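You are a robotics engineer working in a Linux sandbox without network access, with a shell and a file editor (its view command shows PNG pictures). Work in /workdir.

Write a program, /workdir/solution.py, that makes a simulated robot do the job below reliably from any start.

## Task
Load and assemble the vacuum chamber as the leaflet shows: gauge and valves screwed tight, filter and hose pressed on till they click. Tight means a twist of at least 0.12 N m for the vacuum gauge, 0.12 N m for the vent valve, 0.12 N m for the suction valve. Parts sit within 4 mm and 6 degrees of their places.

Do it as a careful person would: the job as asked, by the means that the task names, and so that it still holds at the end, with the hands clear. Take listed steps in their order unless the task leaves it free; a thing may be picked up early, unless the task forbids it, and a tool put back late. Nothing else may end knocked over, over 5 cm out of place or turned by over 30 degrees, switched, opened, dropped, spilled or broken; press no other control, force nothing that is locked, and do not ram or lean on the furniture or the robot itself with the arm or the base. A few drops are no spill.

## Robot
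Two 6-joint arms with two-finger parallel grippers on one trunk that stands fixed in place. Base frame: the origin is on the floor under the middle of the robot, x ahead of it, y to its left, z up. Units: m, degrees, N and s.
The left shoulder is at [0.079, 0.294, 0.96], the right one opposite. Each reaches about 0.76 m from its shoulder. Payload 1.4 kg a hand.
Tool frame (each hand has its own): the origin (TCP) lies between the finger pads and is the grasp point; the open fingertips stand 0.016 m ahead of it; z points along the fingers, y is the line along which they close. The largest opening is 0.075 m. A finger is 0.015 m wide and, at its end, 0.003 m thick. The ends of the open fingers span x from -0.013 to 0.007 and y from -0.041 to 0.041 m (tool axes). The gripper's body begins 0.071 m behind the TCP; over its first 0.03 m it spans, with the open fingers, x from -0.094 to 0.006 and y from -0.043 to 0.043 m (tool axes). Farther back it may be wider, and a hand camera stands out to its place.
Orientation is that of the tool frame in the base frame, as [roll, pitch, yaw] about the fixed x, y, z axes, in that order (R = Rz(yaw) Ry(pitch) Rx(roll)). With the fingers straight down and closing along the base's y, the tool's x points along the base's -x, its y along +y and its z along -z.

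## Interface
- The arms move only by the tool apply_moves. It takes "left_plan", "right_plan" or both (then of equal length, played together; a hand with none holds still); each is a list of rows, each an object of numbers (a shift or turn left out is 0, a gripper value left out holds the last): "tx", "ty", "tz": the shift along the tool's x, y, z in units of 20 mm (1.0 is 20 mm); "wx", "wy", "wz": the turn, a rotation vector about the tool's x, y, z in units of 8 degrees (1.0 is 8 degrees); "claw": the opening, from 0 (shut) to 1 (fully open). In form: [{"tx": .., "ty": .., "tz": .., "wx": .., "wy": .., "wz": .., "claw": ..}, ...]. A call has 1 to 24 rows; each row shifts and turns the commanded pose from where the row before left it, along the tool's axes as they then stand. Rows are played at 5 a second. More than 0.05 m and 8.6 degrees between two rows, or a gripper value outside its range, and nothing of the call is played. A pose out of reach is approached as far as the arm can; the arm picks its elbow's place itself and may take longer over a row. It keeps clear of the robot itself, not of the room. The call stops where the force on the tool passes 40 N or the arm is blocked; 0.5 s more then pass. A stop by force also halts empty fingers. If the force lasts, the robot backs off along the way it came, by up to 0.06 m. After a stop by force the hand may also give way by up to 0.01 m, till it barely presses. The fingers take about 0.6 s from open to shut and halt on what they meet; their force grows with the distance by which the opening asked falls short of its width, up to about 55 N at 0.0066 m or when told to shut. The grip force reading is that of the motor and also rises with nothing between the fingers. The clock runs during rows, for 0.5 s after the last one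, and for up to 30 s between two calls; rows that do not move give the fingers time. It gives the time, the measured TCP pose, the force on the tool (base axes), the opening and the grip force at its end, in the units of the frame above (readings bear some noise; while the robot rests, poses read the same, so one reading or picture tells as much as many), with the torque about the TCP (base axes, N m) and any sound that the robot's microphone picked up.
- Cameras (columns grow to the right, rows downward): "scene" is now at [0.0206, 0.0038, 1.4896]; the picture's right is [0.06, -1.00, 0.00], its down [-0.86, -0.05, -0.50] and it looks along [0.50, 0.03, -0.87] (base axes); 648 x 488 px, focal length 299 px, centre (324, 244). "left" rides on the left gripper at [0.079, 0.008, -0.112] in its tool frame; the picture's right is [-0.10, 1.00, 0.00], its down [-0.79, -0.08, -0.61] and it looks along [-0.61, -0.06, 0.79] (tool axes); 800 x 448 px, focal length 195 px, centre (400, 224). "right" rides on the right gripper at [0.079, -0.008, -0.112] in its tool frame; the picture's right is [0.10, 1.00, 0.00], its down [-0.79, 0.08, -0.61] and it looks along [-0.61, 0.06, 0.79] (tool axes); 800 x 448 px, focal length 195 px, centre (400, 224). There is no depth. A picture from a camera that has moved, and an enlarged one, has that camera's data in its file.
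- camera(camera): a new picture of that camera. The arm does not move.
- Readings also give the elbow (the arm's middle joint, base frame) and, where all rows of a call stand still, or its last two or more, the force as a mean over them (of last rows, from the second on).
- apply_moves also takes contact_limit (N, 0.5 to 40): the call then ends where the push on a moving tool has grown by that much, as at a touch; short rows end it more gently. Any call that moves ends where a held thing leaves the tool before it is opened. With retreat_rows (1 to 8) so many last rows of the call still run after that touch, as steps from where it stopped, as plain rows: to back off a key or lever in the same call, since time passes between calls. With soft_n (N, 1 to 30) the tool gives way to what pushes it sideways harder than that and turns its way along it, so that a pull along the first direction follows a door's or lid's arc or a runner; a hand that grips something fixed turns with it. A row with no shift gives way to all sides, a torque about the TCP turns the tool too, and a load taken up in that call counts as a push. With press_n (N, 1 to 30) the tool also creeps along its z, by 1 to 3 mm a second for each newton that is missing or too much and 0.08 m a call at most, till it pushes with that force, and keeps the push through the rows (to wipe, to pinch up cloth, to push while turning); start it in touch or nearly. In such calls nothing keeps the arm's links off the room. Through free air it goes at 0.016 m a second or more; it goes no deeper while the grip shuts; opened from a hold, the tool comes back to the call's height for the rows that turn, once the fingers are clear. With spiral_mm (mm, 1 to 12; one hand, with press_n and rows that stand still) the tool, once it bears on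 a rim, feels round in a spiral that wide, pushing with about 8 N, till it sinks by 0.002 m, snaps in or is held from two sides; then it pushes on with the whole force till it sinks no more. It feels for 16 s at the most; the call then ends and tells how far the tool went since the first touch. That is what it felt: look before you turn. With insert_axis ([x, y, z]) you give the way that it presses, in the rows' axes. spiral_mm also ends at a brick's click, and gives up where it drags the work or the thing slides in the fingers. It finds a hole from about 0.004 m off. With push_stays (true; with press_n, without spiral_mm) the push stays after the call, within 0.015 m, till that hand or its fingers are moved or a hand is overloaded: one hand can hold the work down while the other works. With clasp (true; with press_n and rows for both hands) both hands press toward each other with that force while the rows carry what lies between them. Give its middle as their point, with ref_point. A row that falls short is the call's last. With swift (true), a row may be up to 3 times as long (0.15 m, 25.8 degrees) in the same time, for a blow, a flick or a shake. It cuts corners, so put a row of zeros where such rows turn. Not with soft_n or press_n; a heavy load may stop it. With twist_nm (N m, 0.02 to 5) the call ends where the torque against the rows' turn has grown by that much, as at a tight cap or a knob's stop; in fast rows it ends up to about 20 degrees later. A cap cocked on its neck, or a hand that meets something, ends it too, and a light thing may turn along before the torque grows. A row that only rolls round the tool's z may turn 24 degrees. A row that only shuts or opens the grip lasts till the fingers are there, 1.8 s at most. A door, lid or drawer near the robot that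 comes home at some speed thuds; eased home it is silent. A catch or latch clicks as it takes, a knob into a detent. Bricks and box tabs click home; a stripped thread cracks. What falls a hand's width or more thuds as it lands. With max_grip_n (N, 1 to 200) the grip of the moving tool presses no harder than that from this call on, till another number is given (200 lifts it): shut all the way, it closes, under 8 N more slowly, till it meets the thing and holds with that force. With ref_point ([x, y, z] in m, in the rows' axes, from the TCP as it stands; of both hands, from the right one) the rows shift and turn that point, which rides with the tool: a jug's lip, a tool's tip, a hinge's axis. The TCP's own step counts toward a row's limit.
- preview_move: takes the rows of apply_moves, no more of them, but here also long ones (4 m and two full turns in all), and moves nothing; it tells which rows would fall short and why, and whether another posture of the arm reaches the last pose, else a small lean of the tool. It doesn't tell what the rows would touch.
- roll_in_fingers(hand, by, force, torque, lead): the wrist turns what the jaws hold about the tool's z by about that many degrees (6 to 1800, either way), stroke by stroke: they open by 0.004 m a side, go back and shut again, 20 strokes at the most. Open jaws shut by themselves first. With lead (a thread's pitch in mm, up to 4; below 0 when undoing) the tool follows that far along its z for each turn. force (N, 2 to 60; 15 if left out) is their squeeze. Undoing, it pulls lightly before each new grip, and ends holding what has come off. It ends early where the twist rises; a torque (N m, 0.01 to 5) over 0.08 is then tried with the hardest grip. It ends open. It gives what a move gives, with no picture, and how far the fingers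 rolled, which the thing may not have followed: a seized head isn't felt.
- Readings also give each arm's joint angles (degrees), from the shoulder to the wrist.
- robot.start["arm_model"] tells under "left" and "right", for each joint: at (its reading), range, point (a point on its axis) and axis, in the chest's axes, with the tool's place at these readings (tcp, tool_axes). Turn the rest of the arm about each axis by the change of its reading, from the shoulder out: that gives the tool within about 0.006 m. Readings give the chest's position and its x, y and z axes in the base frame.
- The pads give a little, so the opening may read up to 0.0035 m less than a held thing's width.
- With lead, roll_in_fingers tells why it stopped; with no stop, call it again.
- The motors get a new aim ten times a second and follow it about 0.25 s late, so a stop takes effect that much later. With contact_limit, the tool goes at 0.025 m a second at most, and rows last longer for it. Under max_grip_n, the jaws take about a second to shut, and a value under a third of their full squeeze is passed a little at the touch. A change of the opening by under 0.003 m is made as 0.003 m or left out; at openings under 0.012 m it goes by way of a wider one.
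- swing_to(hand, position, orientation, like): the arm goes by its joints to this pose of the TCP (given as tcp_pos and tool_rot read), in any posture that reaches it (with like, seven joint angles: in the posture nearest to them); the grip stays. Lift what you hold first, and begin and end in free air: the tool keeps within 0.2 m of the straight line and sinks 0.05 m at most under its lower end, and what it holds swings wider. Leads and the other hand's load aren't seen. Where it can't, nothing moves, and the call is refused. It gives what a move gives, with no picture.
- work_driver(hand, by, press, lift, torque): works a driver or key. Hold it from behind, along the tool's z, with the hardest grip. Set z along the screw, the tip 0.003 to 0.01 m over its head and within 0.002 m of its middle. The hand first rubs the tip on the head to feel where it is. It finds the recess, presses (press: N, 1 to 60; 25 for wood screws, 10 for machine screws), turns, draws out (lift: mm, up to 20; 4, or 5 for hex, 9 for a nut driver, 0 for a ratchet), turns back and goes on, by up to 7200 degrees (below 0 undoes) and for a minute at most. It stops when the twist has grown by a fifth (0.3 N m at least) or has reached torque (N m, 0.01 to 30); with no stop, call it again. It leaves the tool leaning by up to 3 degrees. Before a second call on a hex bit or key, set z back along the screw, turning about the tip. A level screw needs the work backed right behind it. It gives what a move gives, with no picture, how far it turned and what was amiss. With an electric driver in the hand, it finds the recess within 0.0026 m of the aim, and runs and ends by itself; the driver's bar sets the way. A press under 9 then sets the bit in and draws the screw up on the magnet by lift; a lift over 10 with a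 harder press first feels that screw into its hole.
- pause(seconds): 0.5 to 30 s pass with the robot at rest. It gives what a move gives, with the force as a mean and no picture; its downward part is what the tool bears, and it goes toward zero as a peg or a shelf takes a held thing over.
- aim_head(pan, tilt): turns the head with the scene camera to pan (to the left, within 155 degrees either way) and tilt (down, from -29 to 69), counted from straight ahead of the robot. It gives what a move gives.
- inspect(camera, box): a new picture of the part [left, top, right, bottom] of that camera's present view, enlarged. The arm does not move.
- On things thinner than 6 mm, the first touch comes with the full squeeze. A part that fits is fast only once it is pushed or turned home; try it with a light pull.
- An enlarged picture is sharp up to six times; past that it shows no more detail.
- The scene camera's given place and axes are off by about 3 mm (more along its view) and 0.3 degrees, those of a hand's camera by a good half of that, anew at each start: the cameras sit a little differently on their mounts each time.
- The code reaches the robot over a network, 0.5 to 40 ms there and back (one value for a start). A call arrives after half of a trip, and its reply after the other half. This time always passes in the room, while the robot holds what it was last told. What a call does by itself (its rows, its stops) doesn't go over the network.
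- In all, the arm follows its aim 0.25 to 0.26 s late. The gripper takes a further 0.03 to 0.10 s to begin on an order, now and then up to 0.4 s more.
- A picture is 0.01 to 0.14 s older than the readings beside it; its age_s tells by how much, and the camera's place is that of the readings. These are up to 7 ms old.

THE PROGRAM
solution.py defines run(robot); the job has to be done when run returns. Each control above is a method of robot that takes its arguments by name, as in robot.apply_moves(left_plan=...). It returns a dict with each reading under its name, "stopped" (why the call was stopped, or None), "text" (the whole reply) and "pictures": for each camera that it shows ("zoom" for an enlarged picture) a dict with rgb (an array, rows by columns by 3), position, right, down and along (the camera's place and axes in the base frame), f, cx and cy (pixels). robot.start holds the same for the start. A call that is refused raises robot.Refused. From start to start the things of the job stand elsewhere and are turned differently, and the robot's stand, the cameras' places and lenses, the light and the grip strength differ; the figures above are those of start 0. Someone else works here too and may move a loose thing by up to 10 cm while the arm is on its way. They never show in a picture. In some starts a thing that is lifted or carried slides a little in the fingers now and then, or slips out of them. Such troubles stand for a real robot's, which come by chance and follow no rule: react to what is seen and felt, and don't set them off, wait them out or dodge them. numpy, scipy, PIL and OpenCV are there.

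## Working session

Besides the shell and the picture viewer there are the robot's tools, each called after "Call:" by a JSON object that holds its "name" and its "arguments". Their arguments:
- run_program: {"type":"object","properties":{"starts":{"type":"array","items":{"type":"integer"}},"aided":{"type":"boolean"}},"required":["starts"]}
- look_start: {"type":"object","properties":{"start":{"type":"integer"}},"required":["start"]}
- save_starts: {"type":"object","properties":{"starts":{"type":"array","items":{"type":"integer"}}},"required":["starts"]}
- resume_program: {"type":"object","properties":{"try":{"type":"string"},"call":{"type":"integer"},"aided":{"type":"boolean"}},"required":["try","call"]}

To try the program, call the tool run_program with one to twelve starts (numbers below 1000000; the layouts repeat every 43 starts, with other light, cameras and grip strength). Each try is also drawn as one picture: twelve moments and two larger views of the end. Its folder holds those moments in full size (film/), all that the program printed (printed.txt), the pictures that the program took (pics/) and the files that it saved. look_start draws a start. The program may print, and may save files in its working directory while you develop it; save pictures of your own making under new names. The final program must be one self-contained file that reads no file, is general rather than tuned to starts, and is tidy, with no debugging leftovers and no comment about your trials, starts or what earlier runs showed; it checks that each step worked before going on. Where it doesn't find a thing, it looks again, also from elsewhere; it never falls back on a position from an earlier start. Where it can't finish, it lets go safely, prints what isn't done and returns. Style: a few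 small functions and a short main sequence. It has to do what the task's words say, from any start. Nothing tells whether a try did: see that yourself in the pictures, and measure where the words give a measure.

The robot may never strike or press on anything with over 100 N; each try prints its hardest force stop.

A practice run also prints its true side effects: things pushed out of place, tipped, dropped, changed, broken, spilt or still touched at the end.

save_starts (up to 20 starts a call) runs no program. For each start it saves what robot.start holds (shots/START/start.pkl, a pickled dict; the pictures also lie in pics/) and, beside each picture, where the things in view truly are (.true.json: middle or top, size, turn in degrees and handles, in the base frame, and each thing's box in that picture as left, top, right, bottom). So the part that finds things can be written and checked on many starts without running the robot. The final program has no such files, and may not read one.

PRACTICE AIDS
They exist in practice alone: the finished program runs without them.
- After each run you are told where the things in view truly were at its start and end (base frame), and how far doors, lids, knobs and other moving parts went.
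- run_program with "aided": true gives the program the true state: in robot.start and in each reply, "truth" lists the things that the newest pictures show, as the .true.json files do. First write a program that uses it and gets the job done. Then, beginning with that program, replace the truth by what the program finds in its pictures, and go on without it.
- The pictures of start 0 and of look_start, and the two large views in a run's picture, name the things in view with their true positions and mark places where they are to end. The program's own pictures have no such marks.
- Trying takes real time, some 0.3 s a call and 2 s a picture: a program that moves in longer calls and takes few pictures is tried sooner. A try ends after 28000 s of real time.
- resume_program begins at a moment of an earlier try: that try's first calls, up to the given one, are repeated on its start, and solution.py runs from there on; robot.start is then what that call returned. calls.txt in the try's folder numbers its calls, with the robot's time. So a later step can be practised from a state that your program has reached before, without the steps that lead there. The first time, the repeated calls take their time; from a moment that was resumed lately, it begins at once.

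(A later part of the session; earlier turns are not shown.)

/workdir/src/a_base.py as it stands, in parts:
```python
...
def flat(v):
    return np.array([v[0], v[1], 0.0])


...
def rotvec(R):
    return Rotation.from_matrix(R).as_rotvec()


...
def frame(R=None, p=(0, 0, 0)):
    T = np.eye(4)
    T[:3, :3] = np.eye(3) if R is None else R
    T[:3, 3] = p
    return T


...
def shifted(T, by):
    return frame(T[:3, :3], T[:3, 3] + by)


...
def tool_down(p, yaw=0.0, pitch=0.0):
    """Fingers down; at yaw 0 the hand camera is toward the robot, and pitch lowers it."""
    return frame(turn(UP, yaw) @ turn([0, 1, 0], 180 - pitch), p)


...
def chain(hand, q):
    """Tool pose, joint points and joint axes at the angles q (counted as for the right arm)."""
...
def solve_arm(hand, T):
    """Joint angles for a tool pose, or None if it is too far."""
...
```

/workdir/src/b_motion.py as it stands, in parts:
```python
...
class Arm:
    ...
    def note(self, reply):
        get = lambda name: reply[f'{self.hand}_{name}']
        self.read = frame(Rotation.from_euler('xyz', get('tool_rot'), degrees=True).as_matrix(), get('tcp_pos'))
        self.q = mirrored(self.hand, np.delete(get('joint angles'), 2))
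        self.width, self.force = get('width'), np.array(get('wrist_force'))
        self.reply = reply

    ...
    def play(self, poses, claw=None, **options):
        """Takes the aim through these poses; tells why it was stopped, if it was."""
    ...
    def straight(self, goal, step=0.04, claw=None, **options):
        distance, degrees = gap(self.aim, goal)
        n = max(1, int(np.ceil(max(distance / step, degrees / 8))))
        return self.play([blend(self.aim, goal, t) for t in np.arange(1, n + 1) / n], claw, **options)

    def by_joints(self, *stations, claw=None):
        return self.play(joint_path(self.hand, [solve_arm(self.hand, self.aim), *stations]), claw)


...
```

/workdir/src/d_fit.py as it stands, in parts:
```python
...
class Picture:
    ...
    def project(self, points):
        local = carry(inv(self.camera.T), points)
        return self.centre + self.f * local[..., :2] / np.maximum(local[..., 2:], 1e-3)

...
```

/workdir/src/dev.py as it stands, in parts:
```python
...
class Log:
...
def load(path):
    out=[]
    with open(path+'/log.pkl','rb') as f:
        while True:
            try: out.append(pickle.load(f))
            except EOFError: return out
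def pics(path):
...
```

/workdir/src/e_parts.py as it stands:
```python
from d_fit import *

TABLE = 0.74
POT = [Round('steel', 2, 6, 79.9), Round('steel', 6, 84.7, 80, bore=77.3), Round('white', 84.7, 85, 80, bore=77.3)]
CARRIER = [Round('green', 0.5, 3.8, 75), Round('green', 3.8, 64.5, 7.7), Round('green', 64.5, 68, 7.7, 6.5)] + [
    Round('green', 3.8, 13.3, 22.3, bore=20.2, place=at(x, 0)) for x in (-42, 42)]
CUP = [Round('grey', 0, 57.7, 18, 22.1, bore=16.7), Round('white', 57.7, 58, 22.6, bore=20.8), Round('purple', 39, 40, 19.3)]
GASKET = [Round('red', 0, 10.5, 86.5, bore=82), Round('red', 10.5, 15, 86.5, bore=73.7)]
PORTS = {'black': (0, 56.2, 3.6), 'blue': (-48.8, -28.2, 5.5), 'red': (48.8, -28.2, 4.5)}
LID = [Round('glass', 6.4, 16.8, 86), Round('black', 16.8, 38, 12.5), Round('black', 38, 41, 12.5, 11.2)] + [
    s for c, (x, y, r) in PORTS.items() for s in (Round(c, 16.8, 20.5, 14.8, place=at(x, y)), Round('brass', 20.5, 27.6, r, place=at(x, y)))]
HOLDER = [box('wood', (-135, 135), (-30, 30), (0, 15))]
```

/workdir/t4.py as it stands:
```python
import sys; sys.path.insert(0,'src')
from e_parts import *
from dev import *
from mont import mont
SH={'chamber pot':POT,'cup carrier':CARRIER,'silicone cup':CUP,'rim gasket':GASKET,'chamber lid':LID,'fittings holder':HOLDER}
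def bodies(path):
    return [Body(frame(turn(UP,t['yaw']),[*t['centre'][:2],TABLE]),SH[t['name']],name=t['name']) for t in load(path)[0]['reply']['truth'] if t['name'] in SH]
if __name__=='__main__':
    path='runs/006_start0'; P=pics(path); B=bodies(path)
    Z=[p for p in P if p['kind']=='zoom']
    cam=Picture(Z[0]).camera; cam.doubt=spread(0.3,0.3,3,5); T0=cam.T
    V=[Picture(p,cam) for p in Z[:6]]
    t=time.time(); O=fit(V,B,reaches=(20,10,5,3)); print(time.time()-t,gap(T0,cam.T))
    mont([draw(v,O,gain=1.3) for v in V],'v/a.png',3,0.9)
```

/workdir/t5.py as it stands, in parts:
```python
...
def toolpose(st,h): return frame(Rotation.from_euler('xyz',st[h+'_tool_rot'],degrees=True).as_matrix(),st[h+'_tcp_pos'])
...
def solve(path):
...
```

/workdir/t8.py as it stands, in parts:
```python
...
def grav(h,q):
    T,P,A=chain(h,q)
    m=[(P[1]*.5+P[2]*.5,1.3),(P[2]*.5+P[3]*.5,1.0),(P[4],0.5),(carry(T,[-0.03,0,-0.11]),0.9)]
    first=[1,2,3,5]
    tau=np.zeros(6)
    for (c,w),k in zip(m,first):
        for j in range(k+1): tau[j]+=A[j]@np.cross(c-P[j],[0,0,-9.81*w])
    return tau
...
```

```bash
cd /workdir; cat > t9.py <<'EOF'
from t8 import *
# last direction of each joint from the commanded rows, and command error
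def dirs(path):
    L=load(path); out={}
    aim={h:toolpose(L[0]['reply'],h) for h in SIDE}; st={h:np.zeros(6) for h in SIDE}; ql={h:solve_arm(h,aim[h]) for h in SIDE}; play={h:ql[h].copy() for h in SIDE}
    for e in L:
        for h in SIDE:
            for r in e['args'].get(h+'_plan',[]):
                aim[h]=aim[h]@frame(rot(np.radians([8*r.get(k,0) for k in('wx','wy','wz')])),[0.02*r.get(k,0) for k in('tx','ty','tz')])
                q=solve_arm(h,aim[h])
                if q is None: continue
                play[h]=np.clip(play[h],q-1.0,q+1.0); ql[h]=q
            out[e['n'],h]=(ql[h]-play[h],ql[h].copy())
    return out
data={}
for r,s,f in [(6,0,'cams'),(6,4,'cams'),(6,23,'cams'),(8,4,'hands'),(8,29,'hands')]:
    path=f'runs/00{r}_start{s}'; d=dirs(path); X=pickle.load(open(f'{path}/{f}.pkl','rb')); X=X[0] if f=='cams' else X
    for h,tool,true,n,ag in X:
        if ag>0.5 and n>0: data.setdefault((f'{r}_{s}',h),[]).append((tool,true,d[n,h][0],d[n,h][1]-solve_arm(h,tool)))
def model(x,c,h,tool,d,lag):
    q=solve_arm(h,tool); g=grav(h,q)
    T=chain(h,q+x[:6]+c[:6]*g+c[6:12]*d+c[12:18]*lag)[0]
    return shifted(T,x[6:9]/1000)@frame(rot(np.radians(x[9:12])),x[12:15]/1000)
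keys=list(data)
def res(y,mask):
    c=y[:18]*mask; R=[]
    for i,k in enumerate(keys):
        x=y[18+15*i:33+15*i]
        for tool,true,d,lag in data[k]:
            M=model(x,c,k[1],tool,d,lag); R.append(np.r_[(M-true)[:3,3]*1000,np.degrees(rotvec(M[:3,:3]@true[:3,:3].T))*3])
    return np.array(R)
pr=np.r_[[1]*18,np.tile(np.r_[1,1,1,4,4,4,20,20,20,.3,.3,.3,1.5,1.5,2.5],len(keys))]
if __name__=='__main__':
  for mask in (np.r_[[1]*6,[0]*12],np.r_[[1]*12,[0]*6],np.r_[[1]*6,[0]*6,[1]*6]):
    o=least_squares(lambda y:np.r_[res(y,mask).ravel(),y/pr],np.zeros(len(pr)),loss='soft_l1',max_nfev=6)
    r=res(o.x,mask); print('rms',np.sqrt((r**2).mean(0)).round(2),'med',np.median(abs(r),0).round(2),'g',o.x[:6].round(2),'dir',o.x[6:12].round(2),'lag',o.x[12:18].round(2))
    print(o.x[18:].reshape(-1,15).round(1))
EOF
time python t9.py
```

```text
rms [1.54 2.63 2.59 1.8  2.37 1.95] med [0.86 1.27 1.25 0.71 0.84 0.76] g [ 0.    0.03 -0.11  1.01  0.16 -0.  ] dir [-0.  0.  0. -0. -0.  0.] lag [ 0.  0.  0. -0.  0. -0.]
[[ 0.3 -0.4  0.3 -0.2  0.6 -0.1 -0.3 -0.1 -0.1 -0.  -0.   0.1 -0.1 -0.4  0.4]
 [-0.2  1.1 -1.   2.4 -2.4  3.2  1.5  0.2  0.7 -0.4  1.6  2.  -0.6  0.3 -0.5]
 [ 0.   0.7 -1.3  2.1 -0.1 -2.2  1.5  0.1  0.7  0.1  0.2 -1.4  0.5  0.1 -0.8]
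 [-1.2 -1.2  0.8 -0.3 -2.1  1.6 -0.9  0.1 -0.2 -0.4 -0.1  0.4  1.1  0.5  0.1]
 [-0.7  1.1 -1.7  2.9  0.1  2.2  1.9  0.3  0.9  0.8  1.3  1.  -0.3  0.5 -0.7]
 [ 0.2  1.1 -1.1  2.2 -0.5  1.2  1.6  0.   0.6 -0.   0.4  0.7 -0.5 -0.3 -0.3]
 [ 0.3 -0.3  0.1  0.8  0.1 -2.5 -0.  -0.2  0.1 -0.1 -0.  -1.2  0.1 -0.3 -0. ]
 [-0.6 -1.3  1.1 -0.6 -1.7  1.9 -1.2  0.   0.1 -0.3 -0.6  0.7  1.5  0.4 -0.6]
 [ 0.3 -0.7  0.7 -0.4  1.4 -0.8 -0.5  0.1  0.1  0.3 -0.1 -0.2 -0.3  0.  -0.3]
 [ 0.3 -0.6  0.8 -0.8 -0.5 -1.6 -0.8 -0.1 -0.  -0.6 -0.5 -0.3  0.7 -0.7 -0.3]]
rms [1.99 2.17 2.09 2.39 2.38 3.42] med [1.27 1.13 1.31 1.06 1.31 0.81] g [ 0.    0.07 -0.18  1.    0.49 -0.  ] dir [-0.17  0.    0.29  0.15 -0.17 -0.04] lag [-0.  0. -0.  0.  0.  0.]
[[ 0.3 -0.4  0.2 -0.   0.6 -0.  -0.6 -0.1 -0.1 -0.  -0.1  0.  -0.1 -0.1  0.2]
 [-0.7  1.1 -0.8  2.7 -2.5  3.8  1.4  0.2  0.7 -0.6  2.   2.7 -0.5  0.3 -0.6]
 [ 0.2  0.7 -1.3  2.3 -0.1 -2.9  1.3  0.1  0.7  0.2  0.5 -2.2  0.4  0.1 -0.8]
 [-1.2 -1.2  0.7 -0.1 -2.2  1.2 -1.   0.  -0.1 -0.5 -0.1  0.2  0.9  0.4 -0.1]
 [-0.7  1.3 -1.2  3.1 -0.   2.1  1.7  0.2  0.8  0.7  1.9  0.9 -0.2  0.6 -0.7]
 [ 0.3  1.  -1.   2.4 -0.3  1.3  1.5 -0.   0.6 -0.1  0.7  0.7 -0.5 -0.2 -0.4]
 [ 0.4 -0.5  0.1  0.9  0.5 -2.5 -0.  -0.1  0.1  0.1 -0.1 -1.3  0.1 -0.3 -0.1]
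 [-0.6 -1.5  1.1 -0.3 -1.6  1.7 -1.1 -0.   0.2 -0.3 -0.9  0.8  1.3  0.3 -0.6]
 [ 0.3 -0.8  0.5 -0.2  1.4 -0.8 -0.7  0.1  0.2  0.4 -0.2 -0.3 -0.2  0.  -0.4]
 [ 0.1 -0.7  0.7 -0.6 -0.3 -1.5 -0.8 -0.   0.  -0.5 -0.6 -0.4  0.3 -0.6 -0.3]]
rms [1.98 2.22 2.24 2.38 2.44 3.38] med [1.16 1.07 1.27 0.79 1.21 0.79] g [ 0.    0.06 -0.14  1.04  0.27 -0.  ] dir [-0. -0. -0.  0. -0. -0.] lag [-0.7  -0.06  0.17  0.23 -0.38 -0.37]
[[ 0.3 -0.4  0.2 -0.1  0.6 -0.1 -0.5 -0.1 -0.1 -0.  -0.1  0.1 -0.  -0.3  0.2]
 [-0.8  1.1 -0.8  2.7 -2.7  3.9  1.4  0.2  0.7 -0.7  2.1  2.7 -0.5  0.3 -0.5]
 [ 0.2  0.7 -1.3  2.2 -0.1 -2.6  1.3  0.1  0.7  0.2  0.5 -2.   0.5  0.1 -0.8]
 [-1.1 -1.3  0.7 -0.2 -2.1  1.3 -0.9  0.1 -0.2 -0.5 -0.2  0.2  1.   0.5  0. ]
 [-0.8  1.4 -1.2  3.2 -0.   2.   1.8  0.3  0.8  0.7  1.8  1.  -0.3  0.4 -0.6]
 [ 0.3  1.1 -1.1  2.2 -0.4  1.3  1.5 -0.   0.6 -0.   0.6  0.6 -0.5 -0.1 -0.3]
 [ 0.4 -0.3  0.1  0.8  0.3 -2.5 -0.1 -0.2  0.1  0.  -0.1 -1.3  0.1 -0.4 -0.1]
 [-0.6 -1.4  1.1 -0.4 -1.7  1.7 -1.2 -0.   0.1 -0.3 -0.8  0.8  1.4  0.3 -0.6]
 [ 0.3 -0.7  0.6 -0.3  1.4 -0.8 -0.7  0.1  0.2  0.3 -0.1 -0.3 -0.3  0.1 -0.3]
 [ 0.2 -0.8  0.9 -0.2 -0.3 -1.5 -0.6 -0.2  0.1 -0.6 -0.4 -0.3  0.3 -0.7 -0.4]]
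real	3m2.080s
user	3m3.299s
sys	0m0.132s
```

```bash
cd /workdir; cat > t10.py <<'EOF'
from t9 import *
def jac(h,q):
    T,P,A=chain(h,q); k=np.pi/180
    return T,np.vstack([np.cross(A,T[:3,3]-P).T*k*1000,A.T*3])
def run(feats,show=False,keys=keys):
    nf=len(feats); n=6*nf+15*len(keys); y=np.zeros(n)
    pr=np.r_[[1]*6*nf,np.tile(np.r_[1,1,1,4,4,4,20,20,20,.25,.25,.25,1.5,1.5,2.5],len(keys))]
    for it in range(6):
        H=np.diag(1/pr**2); g=-y/pr**2; R=[]
        for i,k in enumerate(keys):
            o=6*nf+15*i; x=y[o:o+15]; h=k[1]
            for tool,true,d,lag in data[k]:
                q=solve_arm(h,tool); G=grav(h,q); F=dict(g=G,d=d,lag=lag,sg=np.tanh(G/0.3),dz=d*np.exp(-(G/0.4)**2)); F=[F[f] for f in feats]
                T,Jq=jac(h,q+x[:6]+sum(y[6*j:6*j+6]*f for j,f in enumerate(F)))
                M=shifted(T,x[6:9]/1000)@frame(rot(np.radians(x[9:12])),x[12:15]/1000)
                r=np.r_[(true-M)[:3,3]*1000,np.degrees(rotvec(true[:3,:3]@M[:3,:3].T))*3]; R.append(r)
                J=np.zeros((6,n))
                for j,f in enumerate(F): J[:,6*j:6*j+6]=Jq*f
                J[:,o:o+6]=Jq; J[:3,o+6:o+9]=np.eye(3); J[3:,o+9:o+12]=3*M[:3,:3]; J[:3,o+12:o+15]=M[:3,:3]
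                w=1/np.sqrt(1+r**2) if it else np.ones(6)
                H+=J.T@(J*w[:,None]); g+=J.T@(w*r)
        y+=np.linalg.solve(H,g)
    R=np.array(R); print(feats,'rms',np.sqrt((R**2).mean(0)).round(2),'med',np.median(abs(R),0).round(2)); print(y[:6*nf].reshape(-1,6).round(2))
    if show: print(y[6*nf:].reshape(-1,15).round(1))
    return R
for f in (['g'],['g','d'],['g','lag'],['g','d','sg'],['g','dz','sg']): run(f)
R=run(['g','d','sg'],True)
i=0
for k in keys:
    for tool,true,d,lag in data[k]:
        if k[0] in('8_29','6_0'): print(k,solve_arm(k[1],tool).round(0),R[i].round(1),d.round(1))
        i+=1
EOF
time python t10.py
```

```text
['g'] rms [1.   1.87 1.26 0.95 1.3  0.9 ] med [0.47 0.57 0.76 0.52 0.73 0.5 ]
[[ 0.    0.01  0.15  0.41  0.6  -0.  ]]
['g', 'd'] rms [0.99 1.66 1.19 0.97 1.23 0.81] med [0.52 0.61 0.64 0.58 0.53 0.37]
[[ 0.    0.02  0.05  0.45  0.84  0.  ]
 [-0.15 -0.06  0.09  0.03 -0.11 -0.07]]
['g', 'lag'] rms [1.02 1.76 1.22 0.96 1.26 0.82] med [0.59 0.65 0.66 0.57 0.55 0.36]
[[ 0.    0.02  0.12  0.46  0.57 -0.  ]
 [-0.46 -0.14 -0.07 -0.1  -0.27 -0.23]]
['g', 'd', 'sg'] rms [0.99 1.66 1.19 0.98 1.23 0.81] med [0.52 0.6  0.65 0.58 0.5  0.37]
[[ 0.    0.03  0.02  0.46  0.19  0.  ]
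 [-0.15 -0.06  0.09  0.03 -0.09 -0.07]
 [ 0.   -0.2   0.13  0.02  0.3   0.  ]]
['g', 'dz', 'sg'] rms [0.98 1.66 1.28 0.98 1.23 0.81] med [0.51 0.6  0.8  0.58 0.55 0.36]
[[ 0.    0.01  0.07  0.35 -0.04  0.  ]
 [-0.14  0.    0.   -0.07 -0.11 -0.08]
 [ 0.   -0.11  0.1   0.07  0.35  0.  ]]
['g', 'd', 'sg'] rms [0.99 1.66 1.19 0.98 1.23 0.81] med [0.52 0.6  0.65 0.58 0.5  0.37]
[[ 0.    0.03  0.02  0.46  0.19  0.  ]
 [-0.15 -0.06  0.09  0.03 -0.09 -0.07]
 [ 0.   -0.2   0.13  0.02  0.3   0.  ]]
[[ 0.1  0.2 -0.8 -0.4  0.5 -0.2 -3.2  0.5  1.  -0.   0.1  0.  -0.5 -0.1  0.7]
 [-0.7  0.2  0.3  3.3 -2.   2.8 15.2 -0.5  1.9  0.1  0.1  0.   1.1 -0.7  1.1]
 [ 0.2  0.5 -0.7  1.7 -0.3 -3.9  8.2  1.4  2.3  0.1 -0.2 -0.   2.9  0.7 -2.5]
 [-0.3  0.1 -0.1 -1.8 -2.3  2.8 -8.8 -5.5  5.5 -0.1  0.2 -0.   2.1  0.7 -0.9]
 [ 0.3  0.   0.5  3.5  0.7  4.1 18.7 -2.2  2.1 -0.1  0.1 -0.   1.2  1.3 -1.3]
 [ 0.1 -0.   0.3  1.8 -0.3  2.   9.3 -1.1  1.4 -0.   0.   0.  -0.9 -0.9 -0.3]
 [-0.  -0.6 -0.2  1.3 -0.3 -3.9  4.3  1.7 -3.3 -0.  -0.2  0.   1.6 -1.1 -1.2]
 [-0.9 -0.2 -0.  -1.5 -1.7  2.4 -5.   0.5  1.3 -0.2 -0.2 -0.   2.7  0.7 -2.3]
 [ 0.  -0.3  0.4 -1.1  1.5 -1.3 -1.9  2.8  1.3  0.1 -0.  -0.  -1.2  0.4 -1.1]
 [ 0.1 -0.2  0.6 -2.  -0.5 -2.  -2.9  1.3  0.3 -0.3 -0.1  0.   0.1 -2.  -2.5]]
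('6_0', 'right') [20. 36. 63. 81. 90. 20.] [-0.2  0.8 -0.6 -0.1 -0.  -0.2] [ 1.   1.  -1.   1.  -0.7 -0.2]
('6_0', 'right') [ 26.  17. 100.  64.  90.  26.] [ 0.1 -0.4  0.4 -0.2  0.4 -0.5] [ 1.  -1.   1.  -1.  -0.7  1. ]
('6_0', 'right') [ 4. 30. 80. 70. 90.  4.] [-0.3 -0.8 -0.   0.1 -0.3 -0.1] [-1.   1.  -1.   1.  -0.7 -1. ]
('6_0', 'right') [ 27.  34.  74.  72.  90. -43.] [ 0.5  0.3 -0.8 -1.3  0.7  0.2] [ 1.   1.  -1.   1.  -0.7 -1. ]
('6_0', 'right') [16. 28. 85. 68. 90. 86.] [ 0.  -0.7  0.3  0.5  0.3 -0.2] [-1.  -1.   1.  -1.  -0.7  1. ]
('6_0', 'right') [ 25.  12. 108.  33. 102.  23.] [-0.6 -0.2  0.5 -0.5  0.1  0.5] [ 1. -1.  1. -1.  1. -1.]
('6_0', 'right') [ 24.  12. 115.  -6. 110.  13.] [ 4.1  5.2 -3.9  0.8 -0.5  0.2] [-0.5  1.   1.  -1.   1.  -1. ]
('6_0', 'right') [ 10.   7. 113.  29.  49. -48.] [-0.5  0.1  0.2 -0.3 -1.   0.1] [-1.  -1.   0.3  1.  -1.  -1. ]
('6_0', 'right') [ 3. 37. 78. 79. 52. 67.] [-0.4 -0.4  0.3 -0.1 -1.  -0.1] [-1.  1. -1.  1.  1.  1.]
('6_0', 'right') [20. 38. 62. 81. 90. 20.] [ 0.3  0.1  0.5 -0.4 -0.4 -0.4] [ 1.  -1.   0.6 -1.   1.  -1. ]
('6_0', 'left') [-20.  37.  62.  80.  90. -21.] [-0.4 -0.2 -1.4  0.4  0.1  0. ] [-1.   1.  -1.   1.   0.4  0.2]
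('6_0', 'left') [-26.  17. 100.  64.  91. -26.] [ 0.8 -0.2 -0.4  1.1  0.3  0.3] [-1.  -1.   1.  -1.   0.4 -1. ]
('6_0', 'left') [-4. 30. 80. 70. 90. -4.] [ 0.6 -1.5 -0.  -0.4 -0.3  0.5] [ 1.   1.  -1.   1.   0.4  1. ]
('6_0', 'left') [-16.  28.  84.  68.  90. -86.] [-2.5  3.1  1.1 -2.9 -1.4 -1.3] [-1.  -1.   1.  -0.8  0.4 -1. ]
('6_0', 'left') [-27.  35.  73.  72.  90.  43.] [ 1.9  0.9 -1.3  0.6  1.  -0.6] [-1.  -1.   1.  -1.   0.4  1. ]
('6_0', 'left') [-10.   7. 112.  30. 131.  48.] [-0.7  1.   1.1  0.1 -0.1  0. ] [ 1.  -1.   0.3  1.   1.   1. ]
('6_0', 'left') [ -3.  36.  79.  79. 128. -67.] [ 0.6 -1.4  2.4  1.  -0.1  1.1] [ 1.  1. -1.  1. -1. -1.]
('6_0', 'left') [-20.  38.  62.  81.  90. -21.] [-0.8 -0.3 -0.5  0.8 -0.3 -0.3] [-1.  -1.   0.6 -1.  -1.   1. ]
('8_29', 'right') [  4. -18. 155.   4.  89.  -1.] [ 0.9  0.1 -0.2  0.9 -0.4  0.9] [ 1.   1.   1.  -1.  -0.6  1. ]
('8_29', 'right') [ -9.  32. 107.   3.  90.  -0.] [-0.3  0.1 -0.3  2.  -4.5  0.3] [-1.  1.  1. -1.  1.  1.]
('8_29', 'right') [ -8.  47.  74.  45. 105.  49.] [ 0.1  3.1  2.8 -0.5  1.8 -0.2] [ 0.4  1.   1.  -1.   1.   1. ]
('8_29', 'right') [-11.  47.  75.  45.  75. -50.] [ -1.  -10.    4.8   1.2  -0.1  -1.1] [-1.  1.  1. -1. -1. -1.]
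('8_29', 'right') [ 18.  24. 120.  -2.  90.  -0.] [-0.3 -1.3  1.9 -1.3  2.1  0.3] [ 1.  1.  1. -1.  1.  1.]
('8_29', 'right') [ 19.  37.  93.  36. 105.  50.] [ 0.9  0.2 -0.8  0.8 -0.4  1.4] [ 1.  1.  1. -1.  1.  1.]
('8_29', 'right') [ 16.  37.  93.  37.  75. -50.] [ 1.4  2.5 -0.6  0.1  0.3  1. ] [-1.  1.  1. -1. -1. -1.]
('8_29', 'right') [18. 68. 39. 82. 90. -1.] [-0.9 -1.4  0.7 -1.4  0.8 -0.6] [ 0.6  1.  -1.   0.4  1.   1. ]
('8_29', 'right') [ 27.  16. 127.  -2.  90.  -0.] [-1.2 -0.6  0.9 -1.6  0.9 -1.1] [ 1.  1.  1. -1.  1.  1.]
('8_29', 'right') [ 29.  30. 101.  36. 105.  50.] [ 0.9 -0.5 -1.7 -0.4 -0.2  0.6] [ 1.  1.  1. -1.  1.  1.]
('8_29', 'right') [ 26.  29. 102.  35.  75. -50.] [-2.8  1.2 -1.   0.7 -2.1 -0.7] [-1.  1.  1. -1. -1. -1.]
('8_29', 'right') [27. 55. 61. 74. 90. -0.] [ 1.2  0.7 -1.8 -1.1 -0.7  0.2] [ 0.7  1.   1.  -1.   1.   1. ]
('8_29', 'left') [ 34. -17. 160.  -2.  90.   0.] [-0.9 -0.4  1.  -1.8  1.5  0.9] [-1.   1.   1.  -1.  -0.3  1. ]
('8_29', 'left') [ 36.   3. 142.  22. 105.  51.] [-0.7  0.3 -1.3 -1.6 -0.5  0.8] [ 1.  1.  1. -1.  1.  1.]
('8_29', 'left') [ 33.  26. 117.  47.  90.  -0.] [ 1.4 -1.8 -1.5 -0.6  0.4 -1.3] [ 1.  1.  1. -1.  1.  1.]
('8_29', 'left') [ -9.  47.  72.  47. 105.  46.] [-1.2 -0.6  0.2 -0.8 -1.   0.4] [-1.  1.  1. -1.  1.  1.]
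('8_29', 'left') [-10. -12. 149.   5.  90.  -1.] [-0.3 -0.2  0.1  0.2 -1.4 -0. ] [-1.   1.   1.  -1.   1.   0.9]
('8_29', 'left') [-13.   3. 131.  32. 105.  45.] [ 1.2  0.9 -0.3  0.1 -0.8 -0.2] [-1.   1.   1.  -1.   1.   0.9]
('8_29', 'left') [ -9.   3. 131.  33.  76. -46.] [ 1.3  1.3  0.3 -0.8  1.3  0. ] [ 0.9  1.   1.  -1.  -1.  -1. ]
('8_29', 'left') [-10.  28. 101.  60.  90.  -0.] [-0.1  0.2  0.7  0.9 -1.1 -1.1] [-1.  1.  1. -1.  1.  1.]
real	0m3.131s
user	0m3.195s
sys	0m0.080s
```

```bash
cd /workdir; cat > t11.py <<'EOF'
from t9 import *
import matplotlib; matplotlib.use('Agg'); import matplotlib.pyplot as plt
f,ax=plt.subplots(2,3,figsize=(15,8))
for i,(k,D) in enumerate(data.items()):
    G=np.array([grav(k[1],solve_arm(k[1],t[0])) for t in D]); d=np.array([t[2] for t in D]); lag=np.array([t[3] for t in D])
    for j in range(6):
        a=ax.flat[j]; m=abs(d[:,j])>0.9
        a.scatter((G[m,j] if j not in (0,5) else np.full(m.sum(),i)),lag[m,j],c='C%d'%i,marker='o' if k[1]=='left' else 'x'); a.grid(True); a.set_title(str(j+1))
plt.tight_layout(); plt.savefig('v/a.png',dpi=70)
EOF
python t11.py
```

```text
Traceback (most recent call last):
  File "/workdir/t11.py", line 2, in <module>
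    import matplotlib; matplotlib.use('Agg'); import matplotlib.pyplot as plt
    ^^^^^^^^^^^^^^^^^
ModuleNotFoundError: No module named 'matplotlib'
```

View /workdir/v/a.png

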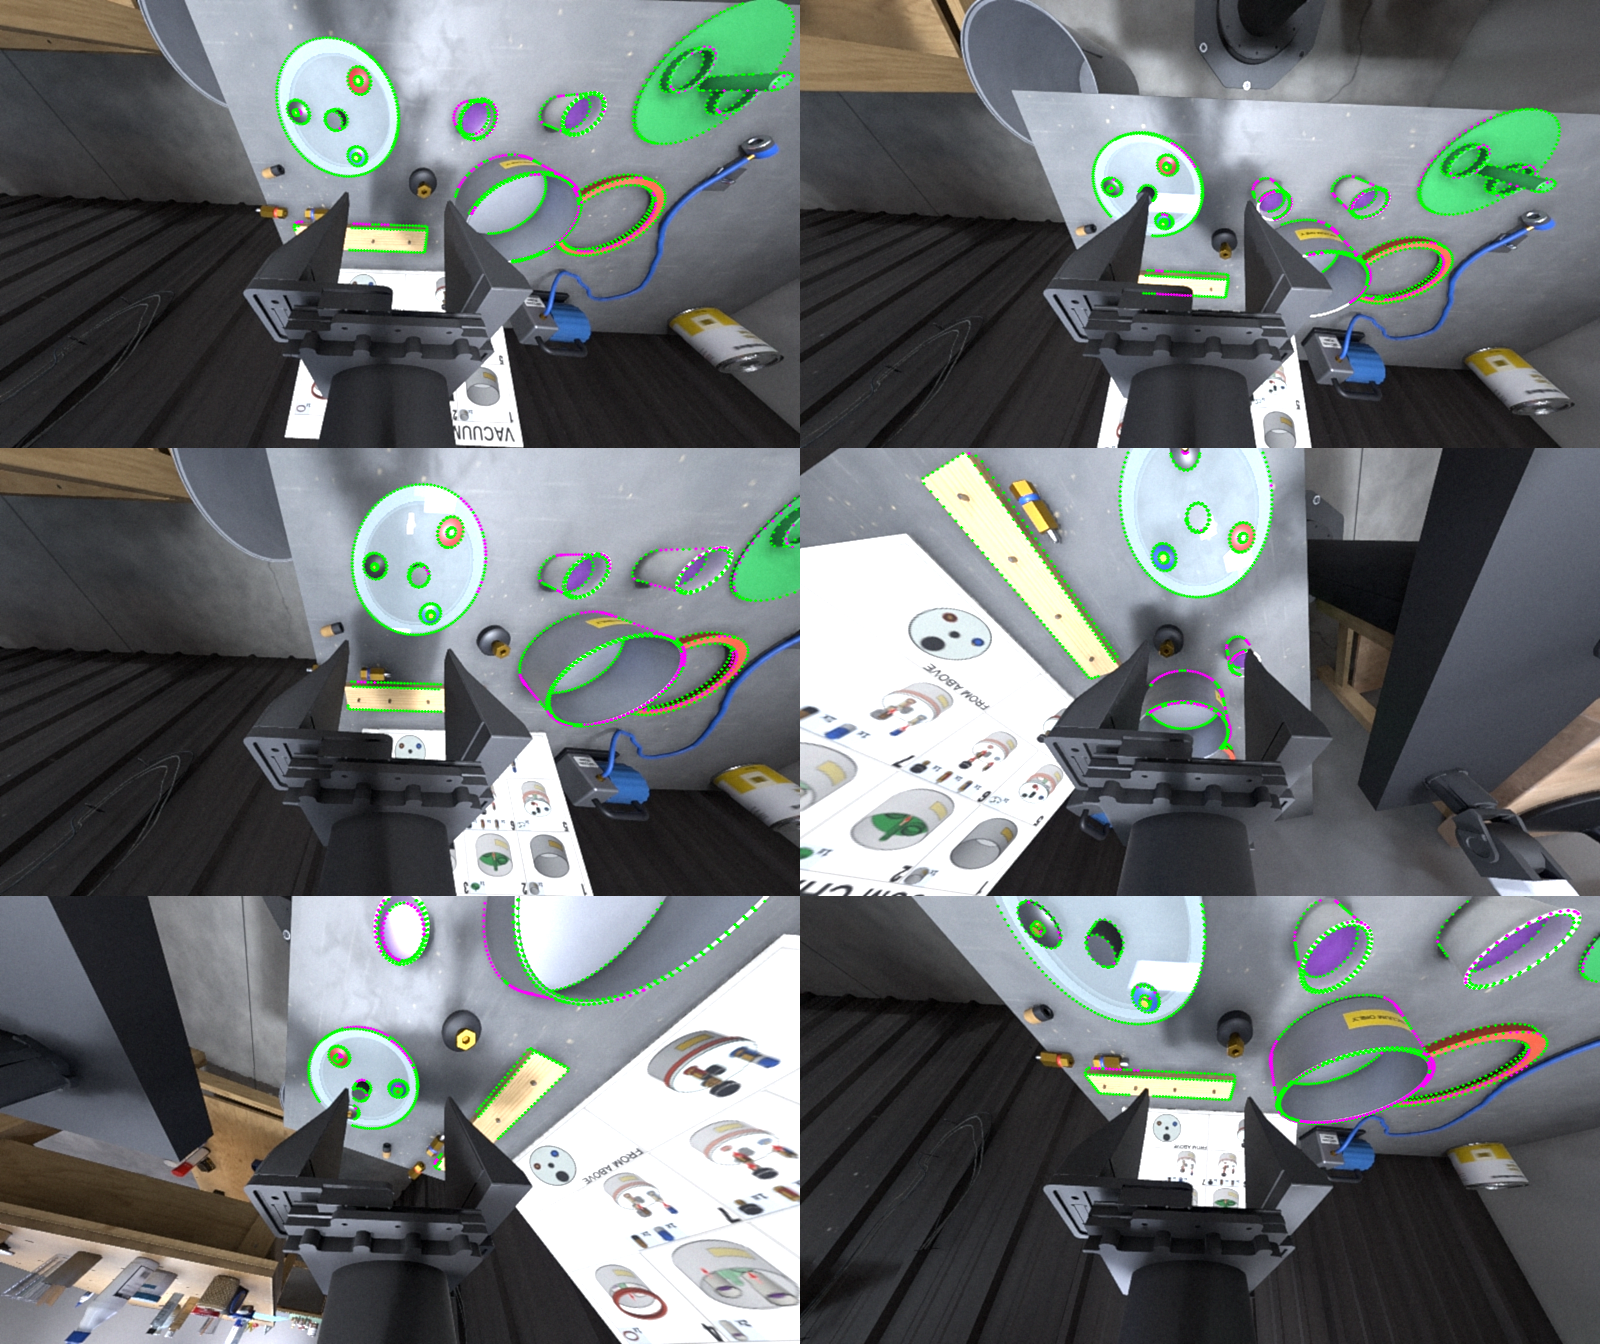

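```bash
cd /workdir; cat > t11.py <<'EOF'
from t9 import *
for i,(k,D) in enumerate(data.items()):
    G=np.array([grav(k[1],solve_arm(k[1],t[0])) for t in D]); d=np.array([t[2] for t in D]); lag=np.array([t[3] for t in D])
    s=''
    for j in range(6):
        for sg in (1,-1):
            m=d[:,j]*sg>0.9
            s+=' %5.2f±%.2f'%(lag[m,j].mean(),lag[m,j].std()) if m.sum() else '           '
        s+=' |'
    print(k[0].ljust(4),k[1][0],s)
EOF
python t11.py; python - <<'EOF'
import sys; sys.path.insert(0,'/workdir/src')
from dev import *
L=load('/workdir/runs/008_start4')
print(L[1]['reply']['text']); print(L[1]['reply'].keys())
EOF
```

```text
6_0  r   0.15±0.11 -0.16±0.09 |  0.65±0.21 -0.73±0.05 |  0.34±0.27 -0.70±0.31 |  0.46±0.27 -0.24±0.38 |  0.33±0.08 -0.58±0.00 |  0.45±0.02 -0.20±0.16 |
6_0  l   0.15±0.07 -0.27±0.08 |  0.69±0.17 -0.77±0.11 |  0.16±0.19 -0.56±0.20 |  0.41±0.10 -0.24±0.08 |  0.12±0.00 -0.23±0.01 |  0.28±0.10 -0.23±0.08 |
6_4  r   0.25±0.11 -0.22±0.02 |  0.45±0.27 -0.86±0.28 |  0.51±0.31 -0.68±0.34 |  0.55±0.36 -0.25±0.27 |  0.43±0.18 -0.32±0.00 |  0.32±0.03 -0.29±0.13 |
6_4  l   0.12±0.12 -0.10±0.18 |  0.78±0.24 -0.57±0.20 |  0.18±0.27 -0.99±0.44 |  0.61±0.17  0.06±0.15 |  0.42±0.00 -0.41±0.27 |  0.30±0.08 -0.11±0.29 |
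6_23 r   0.17±0.31 -0.16±0.13 |  0.76±0.21 -0.69±0.15 |  0.21±0.18 -0.86±0.38 |  0.62±0.20 -0.10±0.19 |  0.40±0.05 -0.31±0.00 |  0.41±0.17 -0.29±0.10 |
6_23 l   0.15±0.07 -0.19±0.17 |  0.76±0.31 -0.69±0.13 |  0.08±0.16 -1.04±0.41 |  0.75±0.27 -0.00±0.21 |  0.33±0.00 -0.37±0.18 |  0.26±0.13 -0.43±0.26 |
8_4  r             -0.16±0.00 |  0.71±0.40            |  0.27±0.85            |            -0.12±0.47 |  0.28±0.11            |  0.36±0.11            |
8_4  l  -0.15±0.00 -0.21±0.07 |  0.55±0.25            |  0.25±0.34            |            -0.18±0.27 |  0.39±0.16 -0.31±0.13 |  0.15±0.22 -0.11±0.24 |
8_29 r   0.22±0.23 -0.08±0.12 |  0.80±0.29            |  0.23±0.43 -1.86±0.00 |            -0.35±0.40 |  0.28±0.11 -0.20±0.08 |  0.26±0.20  0.10±0.09 |
8_29 l  -0.06±0.16 -0.23±0.13 |  2.34±0.58            |  1.52±0.55            |            -3.32±0.83 |  0.25±0.25 -0.42±0.00 |  0.14±0.25 -0.16±0.00 |
time_s: 2.4
left_tcp_pos: [0.1836, 0.5616, 0.9947]
left_tool_rot: [179.9, 14.3, -114.5]
left_wrist_force: [2.4, 0.3, -0.1]
left_moment: [-0.02, 0.01, 0.01]
left_width: 0.0751
left_grip_force: 0.0
left_joint angles: [-64.7, 0.1, 0.0, 100.4, 65.2, 90.3, 0.8]
left_elbow: [0.0689, 0.3189, 1.2241]
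right_tcp_pos: [0.2972, -0.4051, 0.9717]
right_tool_rot: [-179.5, -0.3, 179.9]
right_wrist_force: [0.7, 0.7, 0.0]
right_moment: [-0.03, -0.01, -0.04]
right_width: 0.0751
right_grip_force: 0.0
right_joint angles: [-20.2, 6.3, 0.0, 99.9, 74.0, 90.6, -20.1]
right_elbow: [0.106, -0.3171, 1.222]
left joints allow a turn about the tool's z of: [120.0, -120.0]
chest position: [-0.0002, -0.0, 0.9599]
chest axes: [[1.0, 0.0, 0.0], [0.0, 1.0, 0.0], [0.0, 0.0, 1.0]]
head pan, tilt: [10.1, 63.9]
dict_keys(['stopped', 'text', 'time_s', 'left_tcp_pos', 'left_tool_rot', 'left_wrist_force', 'left_moment', 'left_width', 'left_grip_force', 'left_joint angles', 'left_elbow', 'right_tcp_pos', 'right_tool_rot', 'right_wrist_force', 'right_moment', 'right_width', 'right_grip_force', 'right_joint angles', 'right_elbow', "left joints allow a turn about the tool's z of", 'chest position', 'chest axes', 'head pan, tilt', 'truth', 'pictures'])
```

```bash
cd /workdir; cat > solution.py <<'EOF'
import sys; sys.path.insert(0,'/workdir/src')
from e_parts import *
from dev import *
BAND=np.array([0.2,0.72,0.5,0.35,0.35,0.28])
def run(robot):
    robot=Log(robot); h='right'; a=Arm(robot,h); rng=np.random.default_rng(1)
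    T0=tool_down([0.40,-0.03,0.9],yaw=20)
    a.by_joints(solve_arm(h,T0))
    f=open('out.txt','w')
    def err(T): return ((a.read-T)[:3,3]*1000).round(1)
    s=np.sign(solve_arm(h,a.aim)-solve_arm(h,a.read))
    for k in range(8):
        T=shifted(T0,rng.uniform(-.004,.004,3)); qt=solve_arm(h,T); line=f'A {err(T)}'
        for it in range(4):
            e=qt-solve_arm(h,a.read); on=np.abs(e)>0.04
            qa=solve_arm(h,a.aim)+on*(e+(np.sign(e)!=s)*np.sign(e)*1.6*BAND); s=np.where(on,np.sign(e),s)
            a.play([chain(h,qa)[0]]*2); line+=f' {err(T)}'
        a.note(robot.pause(seconds=1)); print(line,'p',err(T),file=f)
    c=np.zeros(6)
    for k in range(8):
        T=shifted(T0,rng.uniform(-.004,.004,3)); qt=solve_arm(h,T); line=f'B {err(T)}'
        for it in range(2):
            amp=np.repeat(np.linspace(2.2,0.6,8)*(-1)**np.arange(8),2) if k<4 else np.linspace(3,0.5,12)*(-1)**np.arange(12)
            a.play([chain(h,qt+c+x*BAND*[1,1,-1,1,1,1])[0] for x in [*amp,0]]); line+=f' {err(T)}'
            c+=qt-solve_arm(h,a.read)
        print(line,c.round(2),file=f)
    # slow descents
    for step in (0.002,0.005,0.015):
        a.straight(shifted(T0,[0,0,0.0])); a.straight(shifted(T0,[0,0,-0.015]),step); l=a.read
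        a.straight(shifted(T0,[0,0,-0.03]),step); l2=a.read; a.straight(shifted(T0,[0,0,-0.045]),step)
        print('desc',step,((l-T0)[:3,3]*1000).round(1),((l2-T0)[:3,3]*1000).round(1),err(T0),file=f)
    f.close(); print(open('out.txt').read())
EOF
```

```text
(no output)
```

Call:
{"name": "run_program", "arguments": {"starts": [0], "aided": true}}

```text
start 0: the program ran to its end; ended at 117 s after 69 calls; force stops 0; side effects: none; picture: runs/009_start0/film.png
truly, at the start (base frame, m): chamber pot middle [0.442, 0.027, 0.782], turned -92.0 degrees; cup carrier middle [0.348, 0.217, 0.774], turned 102.0 degrees; silicone cup middle [0.383, 0.438, 0.769], turned 147.0 degrees; silicone cup middle [0.309, -0.06, 0.769], turned 124.0 degrees; rim gasket middle [0.567, 0.249, 0.747], turned -91.0 degrees; chamber lid middle [0.377, -0.215, 0.76], turned 85.0 degrees; vacuum gauge middle [0.621, 0.072, 0.764], turned -149.0 degrees; vent valve middle [0.636, -0.146, 0.75], turned -26.0 degrees; suction valve middle [0.614, -0.382, 0.756], turned -19.0 degrees; air filter middle [0.519, -0.394, 0.749], turned 116.0 degrees; hose coupler middle [0.433, 0.371, 0.757], turned 164.0 degrees; vacuum hose middle [0.551, 0.272, 0.758]; fittings holder middle [0.564, -0.257, 0.752], turned -92.0 degrees
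truly, at the end (base frame, m): chamber pot middle [0.442, 0.027, 0.782], turned -92.0 degrees; cup carrier middle [0.348, 0.217, 0.774], turned 102.0 degrees; silicone cup middle [0.383, 0.438, 0.769], turned 147.0 degrees; silicone cup middle [0.309, -0.06, 0.769], turned 124.0 degrees; rim gasket middle [0.567, 0.249, 0.747], turned -91.0 degrees; chamber lid middle [0.377, -0.215, 0.76], turned 85.0 degrees; vacuum gauge middle [0.621, 0.072, 0.764], turned -149.0 degrees; vent valve middle [0.636, -0.146, 0.75], turned -26.0 degrees; suction valve middle [0.614, -0.382, 0.756], turned -19.0 degrees; air filter middle [0.519, -0.394, 0.749], turned 116.0 degrees; hose coupler middle [0.433, 0.371, 0.757], turned 164.0 degrees; fittings holder middle [0.564, -0.257, 0.752], turned -92.0 degrees; vacuum hose middle [0.551, 0.272, 0.758]; leaflet middle [0.818, -0.093, 0.873], turned -89.0 degrees
A [ 0.8 -4.3  5.9] [ 0.5 -0.6 -0.3] [-0.2 -0.4 -3.2] [ 0.4 -0.7  1.8] [-0.5  0.7 -1.6] p [-0.5  0.7 -1.6]
A [-4.   5.8 -3.8] [-1.4  0.3 -0.4] [ 0.5  0.1 -0.4] [ 0.3 -0.5  1.5] [ 0.3  0.7 -0.5] p [ 0.2  0.7 -0.4]
A [ 1.2 -0.1 -1.4] [ 1.1 -0.2 -0.7] [-1.1 -0.5  3.7] [2.5 1.6 1.1] [-2.6 -1.5 -2. ] p [-2.9 -1.2 -2. ]
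A [ 3.5 -3.9 -1.9] [ 0.7 -1.8 -6. ] [-0.1  0.9  3.7] [ 1.2 -0.5  3.6] [-0.8  1.5 -1.7] p [-0.8  1.5 -1.8]
A [-3.2  1.2  0.1] [-0.2 -1.   0.1] [-0.5  1.  -1.4] [ 0.8 -1.   0.2] [-0.6  0.6 -0.8] p [-1.   0.7 -1.5]
A [-2.   5.9 -2.3] [ 0.3 -0.4 -0.9] [0.5 0.6 3.8] [ 0.1 -1.7 -2.5] [-1.2  0.9 -0.1] p [-0.8  0.8 -0.3]
A [ 1.2 -0.2 -3.1] [ 1.5 -0.5  2.1] [ 0.1  0.  -0.8] [-0.9  0.8 -0.1] [ 0.1 -1.8 -0.1] p [ 0.2 -1.8 -0.1]
A [-0.4 -3.6 -1.9] [0.8 1.4 3.5] [-0.1  0.3 -1. ] [-0.7 -0.6 -1. ] [-1.2  0.1 -3.1] p [-0.9  0.4 -2.9]
B [-6.4 -1.5  0.6] [-0.1 -0.2 -0.7] [-0.9  0.1 -0.6] [-0.14 -0.24  0.08 -0.21 -0.2  -0.04]
B [ 4.6  4.6 -4.1] [0.6 1.1 1.6] [ 0.3 -0.1 -1.4] [-0.12  0.13 -0.43  0.5  -0.06 -0.12]
B [-1.6  0.3  1.4] [-0.6 -0.1  0.7] [ 0.1 -0.2 -0.5] [-0.09 -0.07 -0.08  0.05  0.03 -0.09]
B [-2.  -4.2 -2.8] [ 0.8 -0.3  0.8] [-0.5  0.5 -0. ] [-0.08 -0.04  0.04  0.02  0.09  0.02]
B [5.4 1.2 3.6] [-0.7 -0.3 -2.2] [-0.3 -0.2  0.1] [-0.18 -0.02 -0.5   0.26 -0.13 -0.08]
B [-0.5 -1.1 -3. ] [0.3 0.3 0.3] [-0.6 -0.8  0.7] [-0.13  0.2  -0.67  0.25 -0.04  0.17]
B [-4.8  2.2  0.8] [ 1.1  0.6 -0.6] [-0.5 -0.2 -1.4] [-0.13 -0.16 -0.5   0.31 -0.1  -0.22]
B [ 0.1 -2.2 -0.7] [-0.6 -0.3  0.9] [0.6 0.1 0.7] [-0.18 -0.27  0.06 -0.19 -0.3  -0.18]
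desc 0.002 [ -0.3   0.  -15.7] [ -0.7  -0.1 -30.1] [  0.4   1.3 -41.4]
desc 0.005 [  0.8   0.4 -15.1] [  1.    0.6 -28.3] [  0.5   0.6 -42.1]
desc 0.015 [ -0.3   0.3 -16.8] [  0.6   1.4 -29. ] [  1.6   0.9 -41.1]
```

```bash
cd /workdir; cat > t12.py <<'EOF'
from t5 import *
P=pics('runs/008_start4')
p=[p for p in P if p['kind']=='right'][2]
v=Picture(p); tool=toolpose(p['state'],'right'); v.camera.T=inv(tool)@v.camera.T; print(v.camera.T, p['state']['right_width'])
k=4; x0,y0=230,170
im=cv2.convertScaleAbs(cv2.resize(p['rgb'][y0:448,x0:570,::-1],None,fx=k,fy=k,interpolation=cv2.INTER_CUBIC),alpha=2.0)
for s in (1,-1):
  for X in [(7,37.5,16),(-8,37.5,16),(7,37.5,-40),(7,37.5,-71),(-67,37.5,-40),(-96,37.5,-53),(7,70,-60),(7,50,-20),(7,60,-40)]:
    u=(v.project(np.array(X)*[1,s,1]/1000)-[x0,y0]+.5)*k
    cv2.circle(im,tuple(int(a) for a in u),3,(0,255,0),-1); cv2.putText(im,str(X),tuple(int(a) for a in u),0,0.4,(0,255,255))
cv2.imwrite('v/a.png',im)
EOF
python t12.py
```

```text
[[ 0.0988 -0.7868 -0.6092  0.079 ]
 [ 0.9951  0.0779  0.0608 -0.0079]
 [-0.0004 -0.6123  0.7907 -0.1128]
 [ 0.      0.      0.      1.    ]] 0.0751
```

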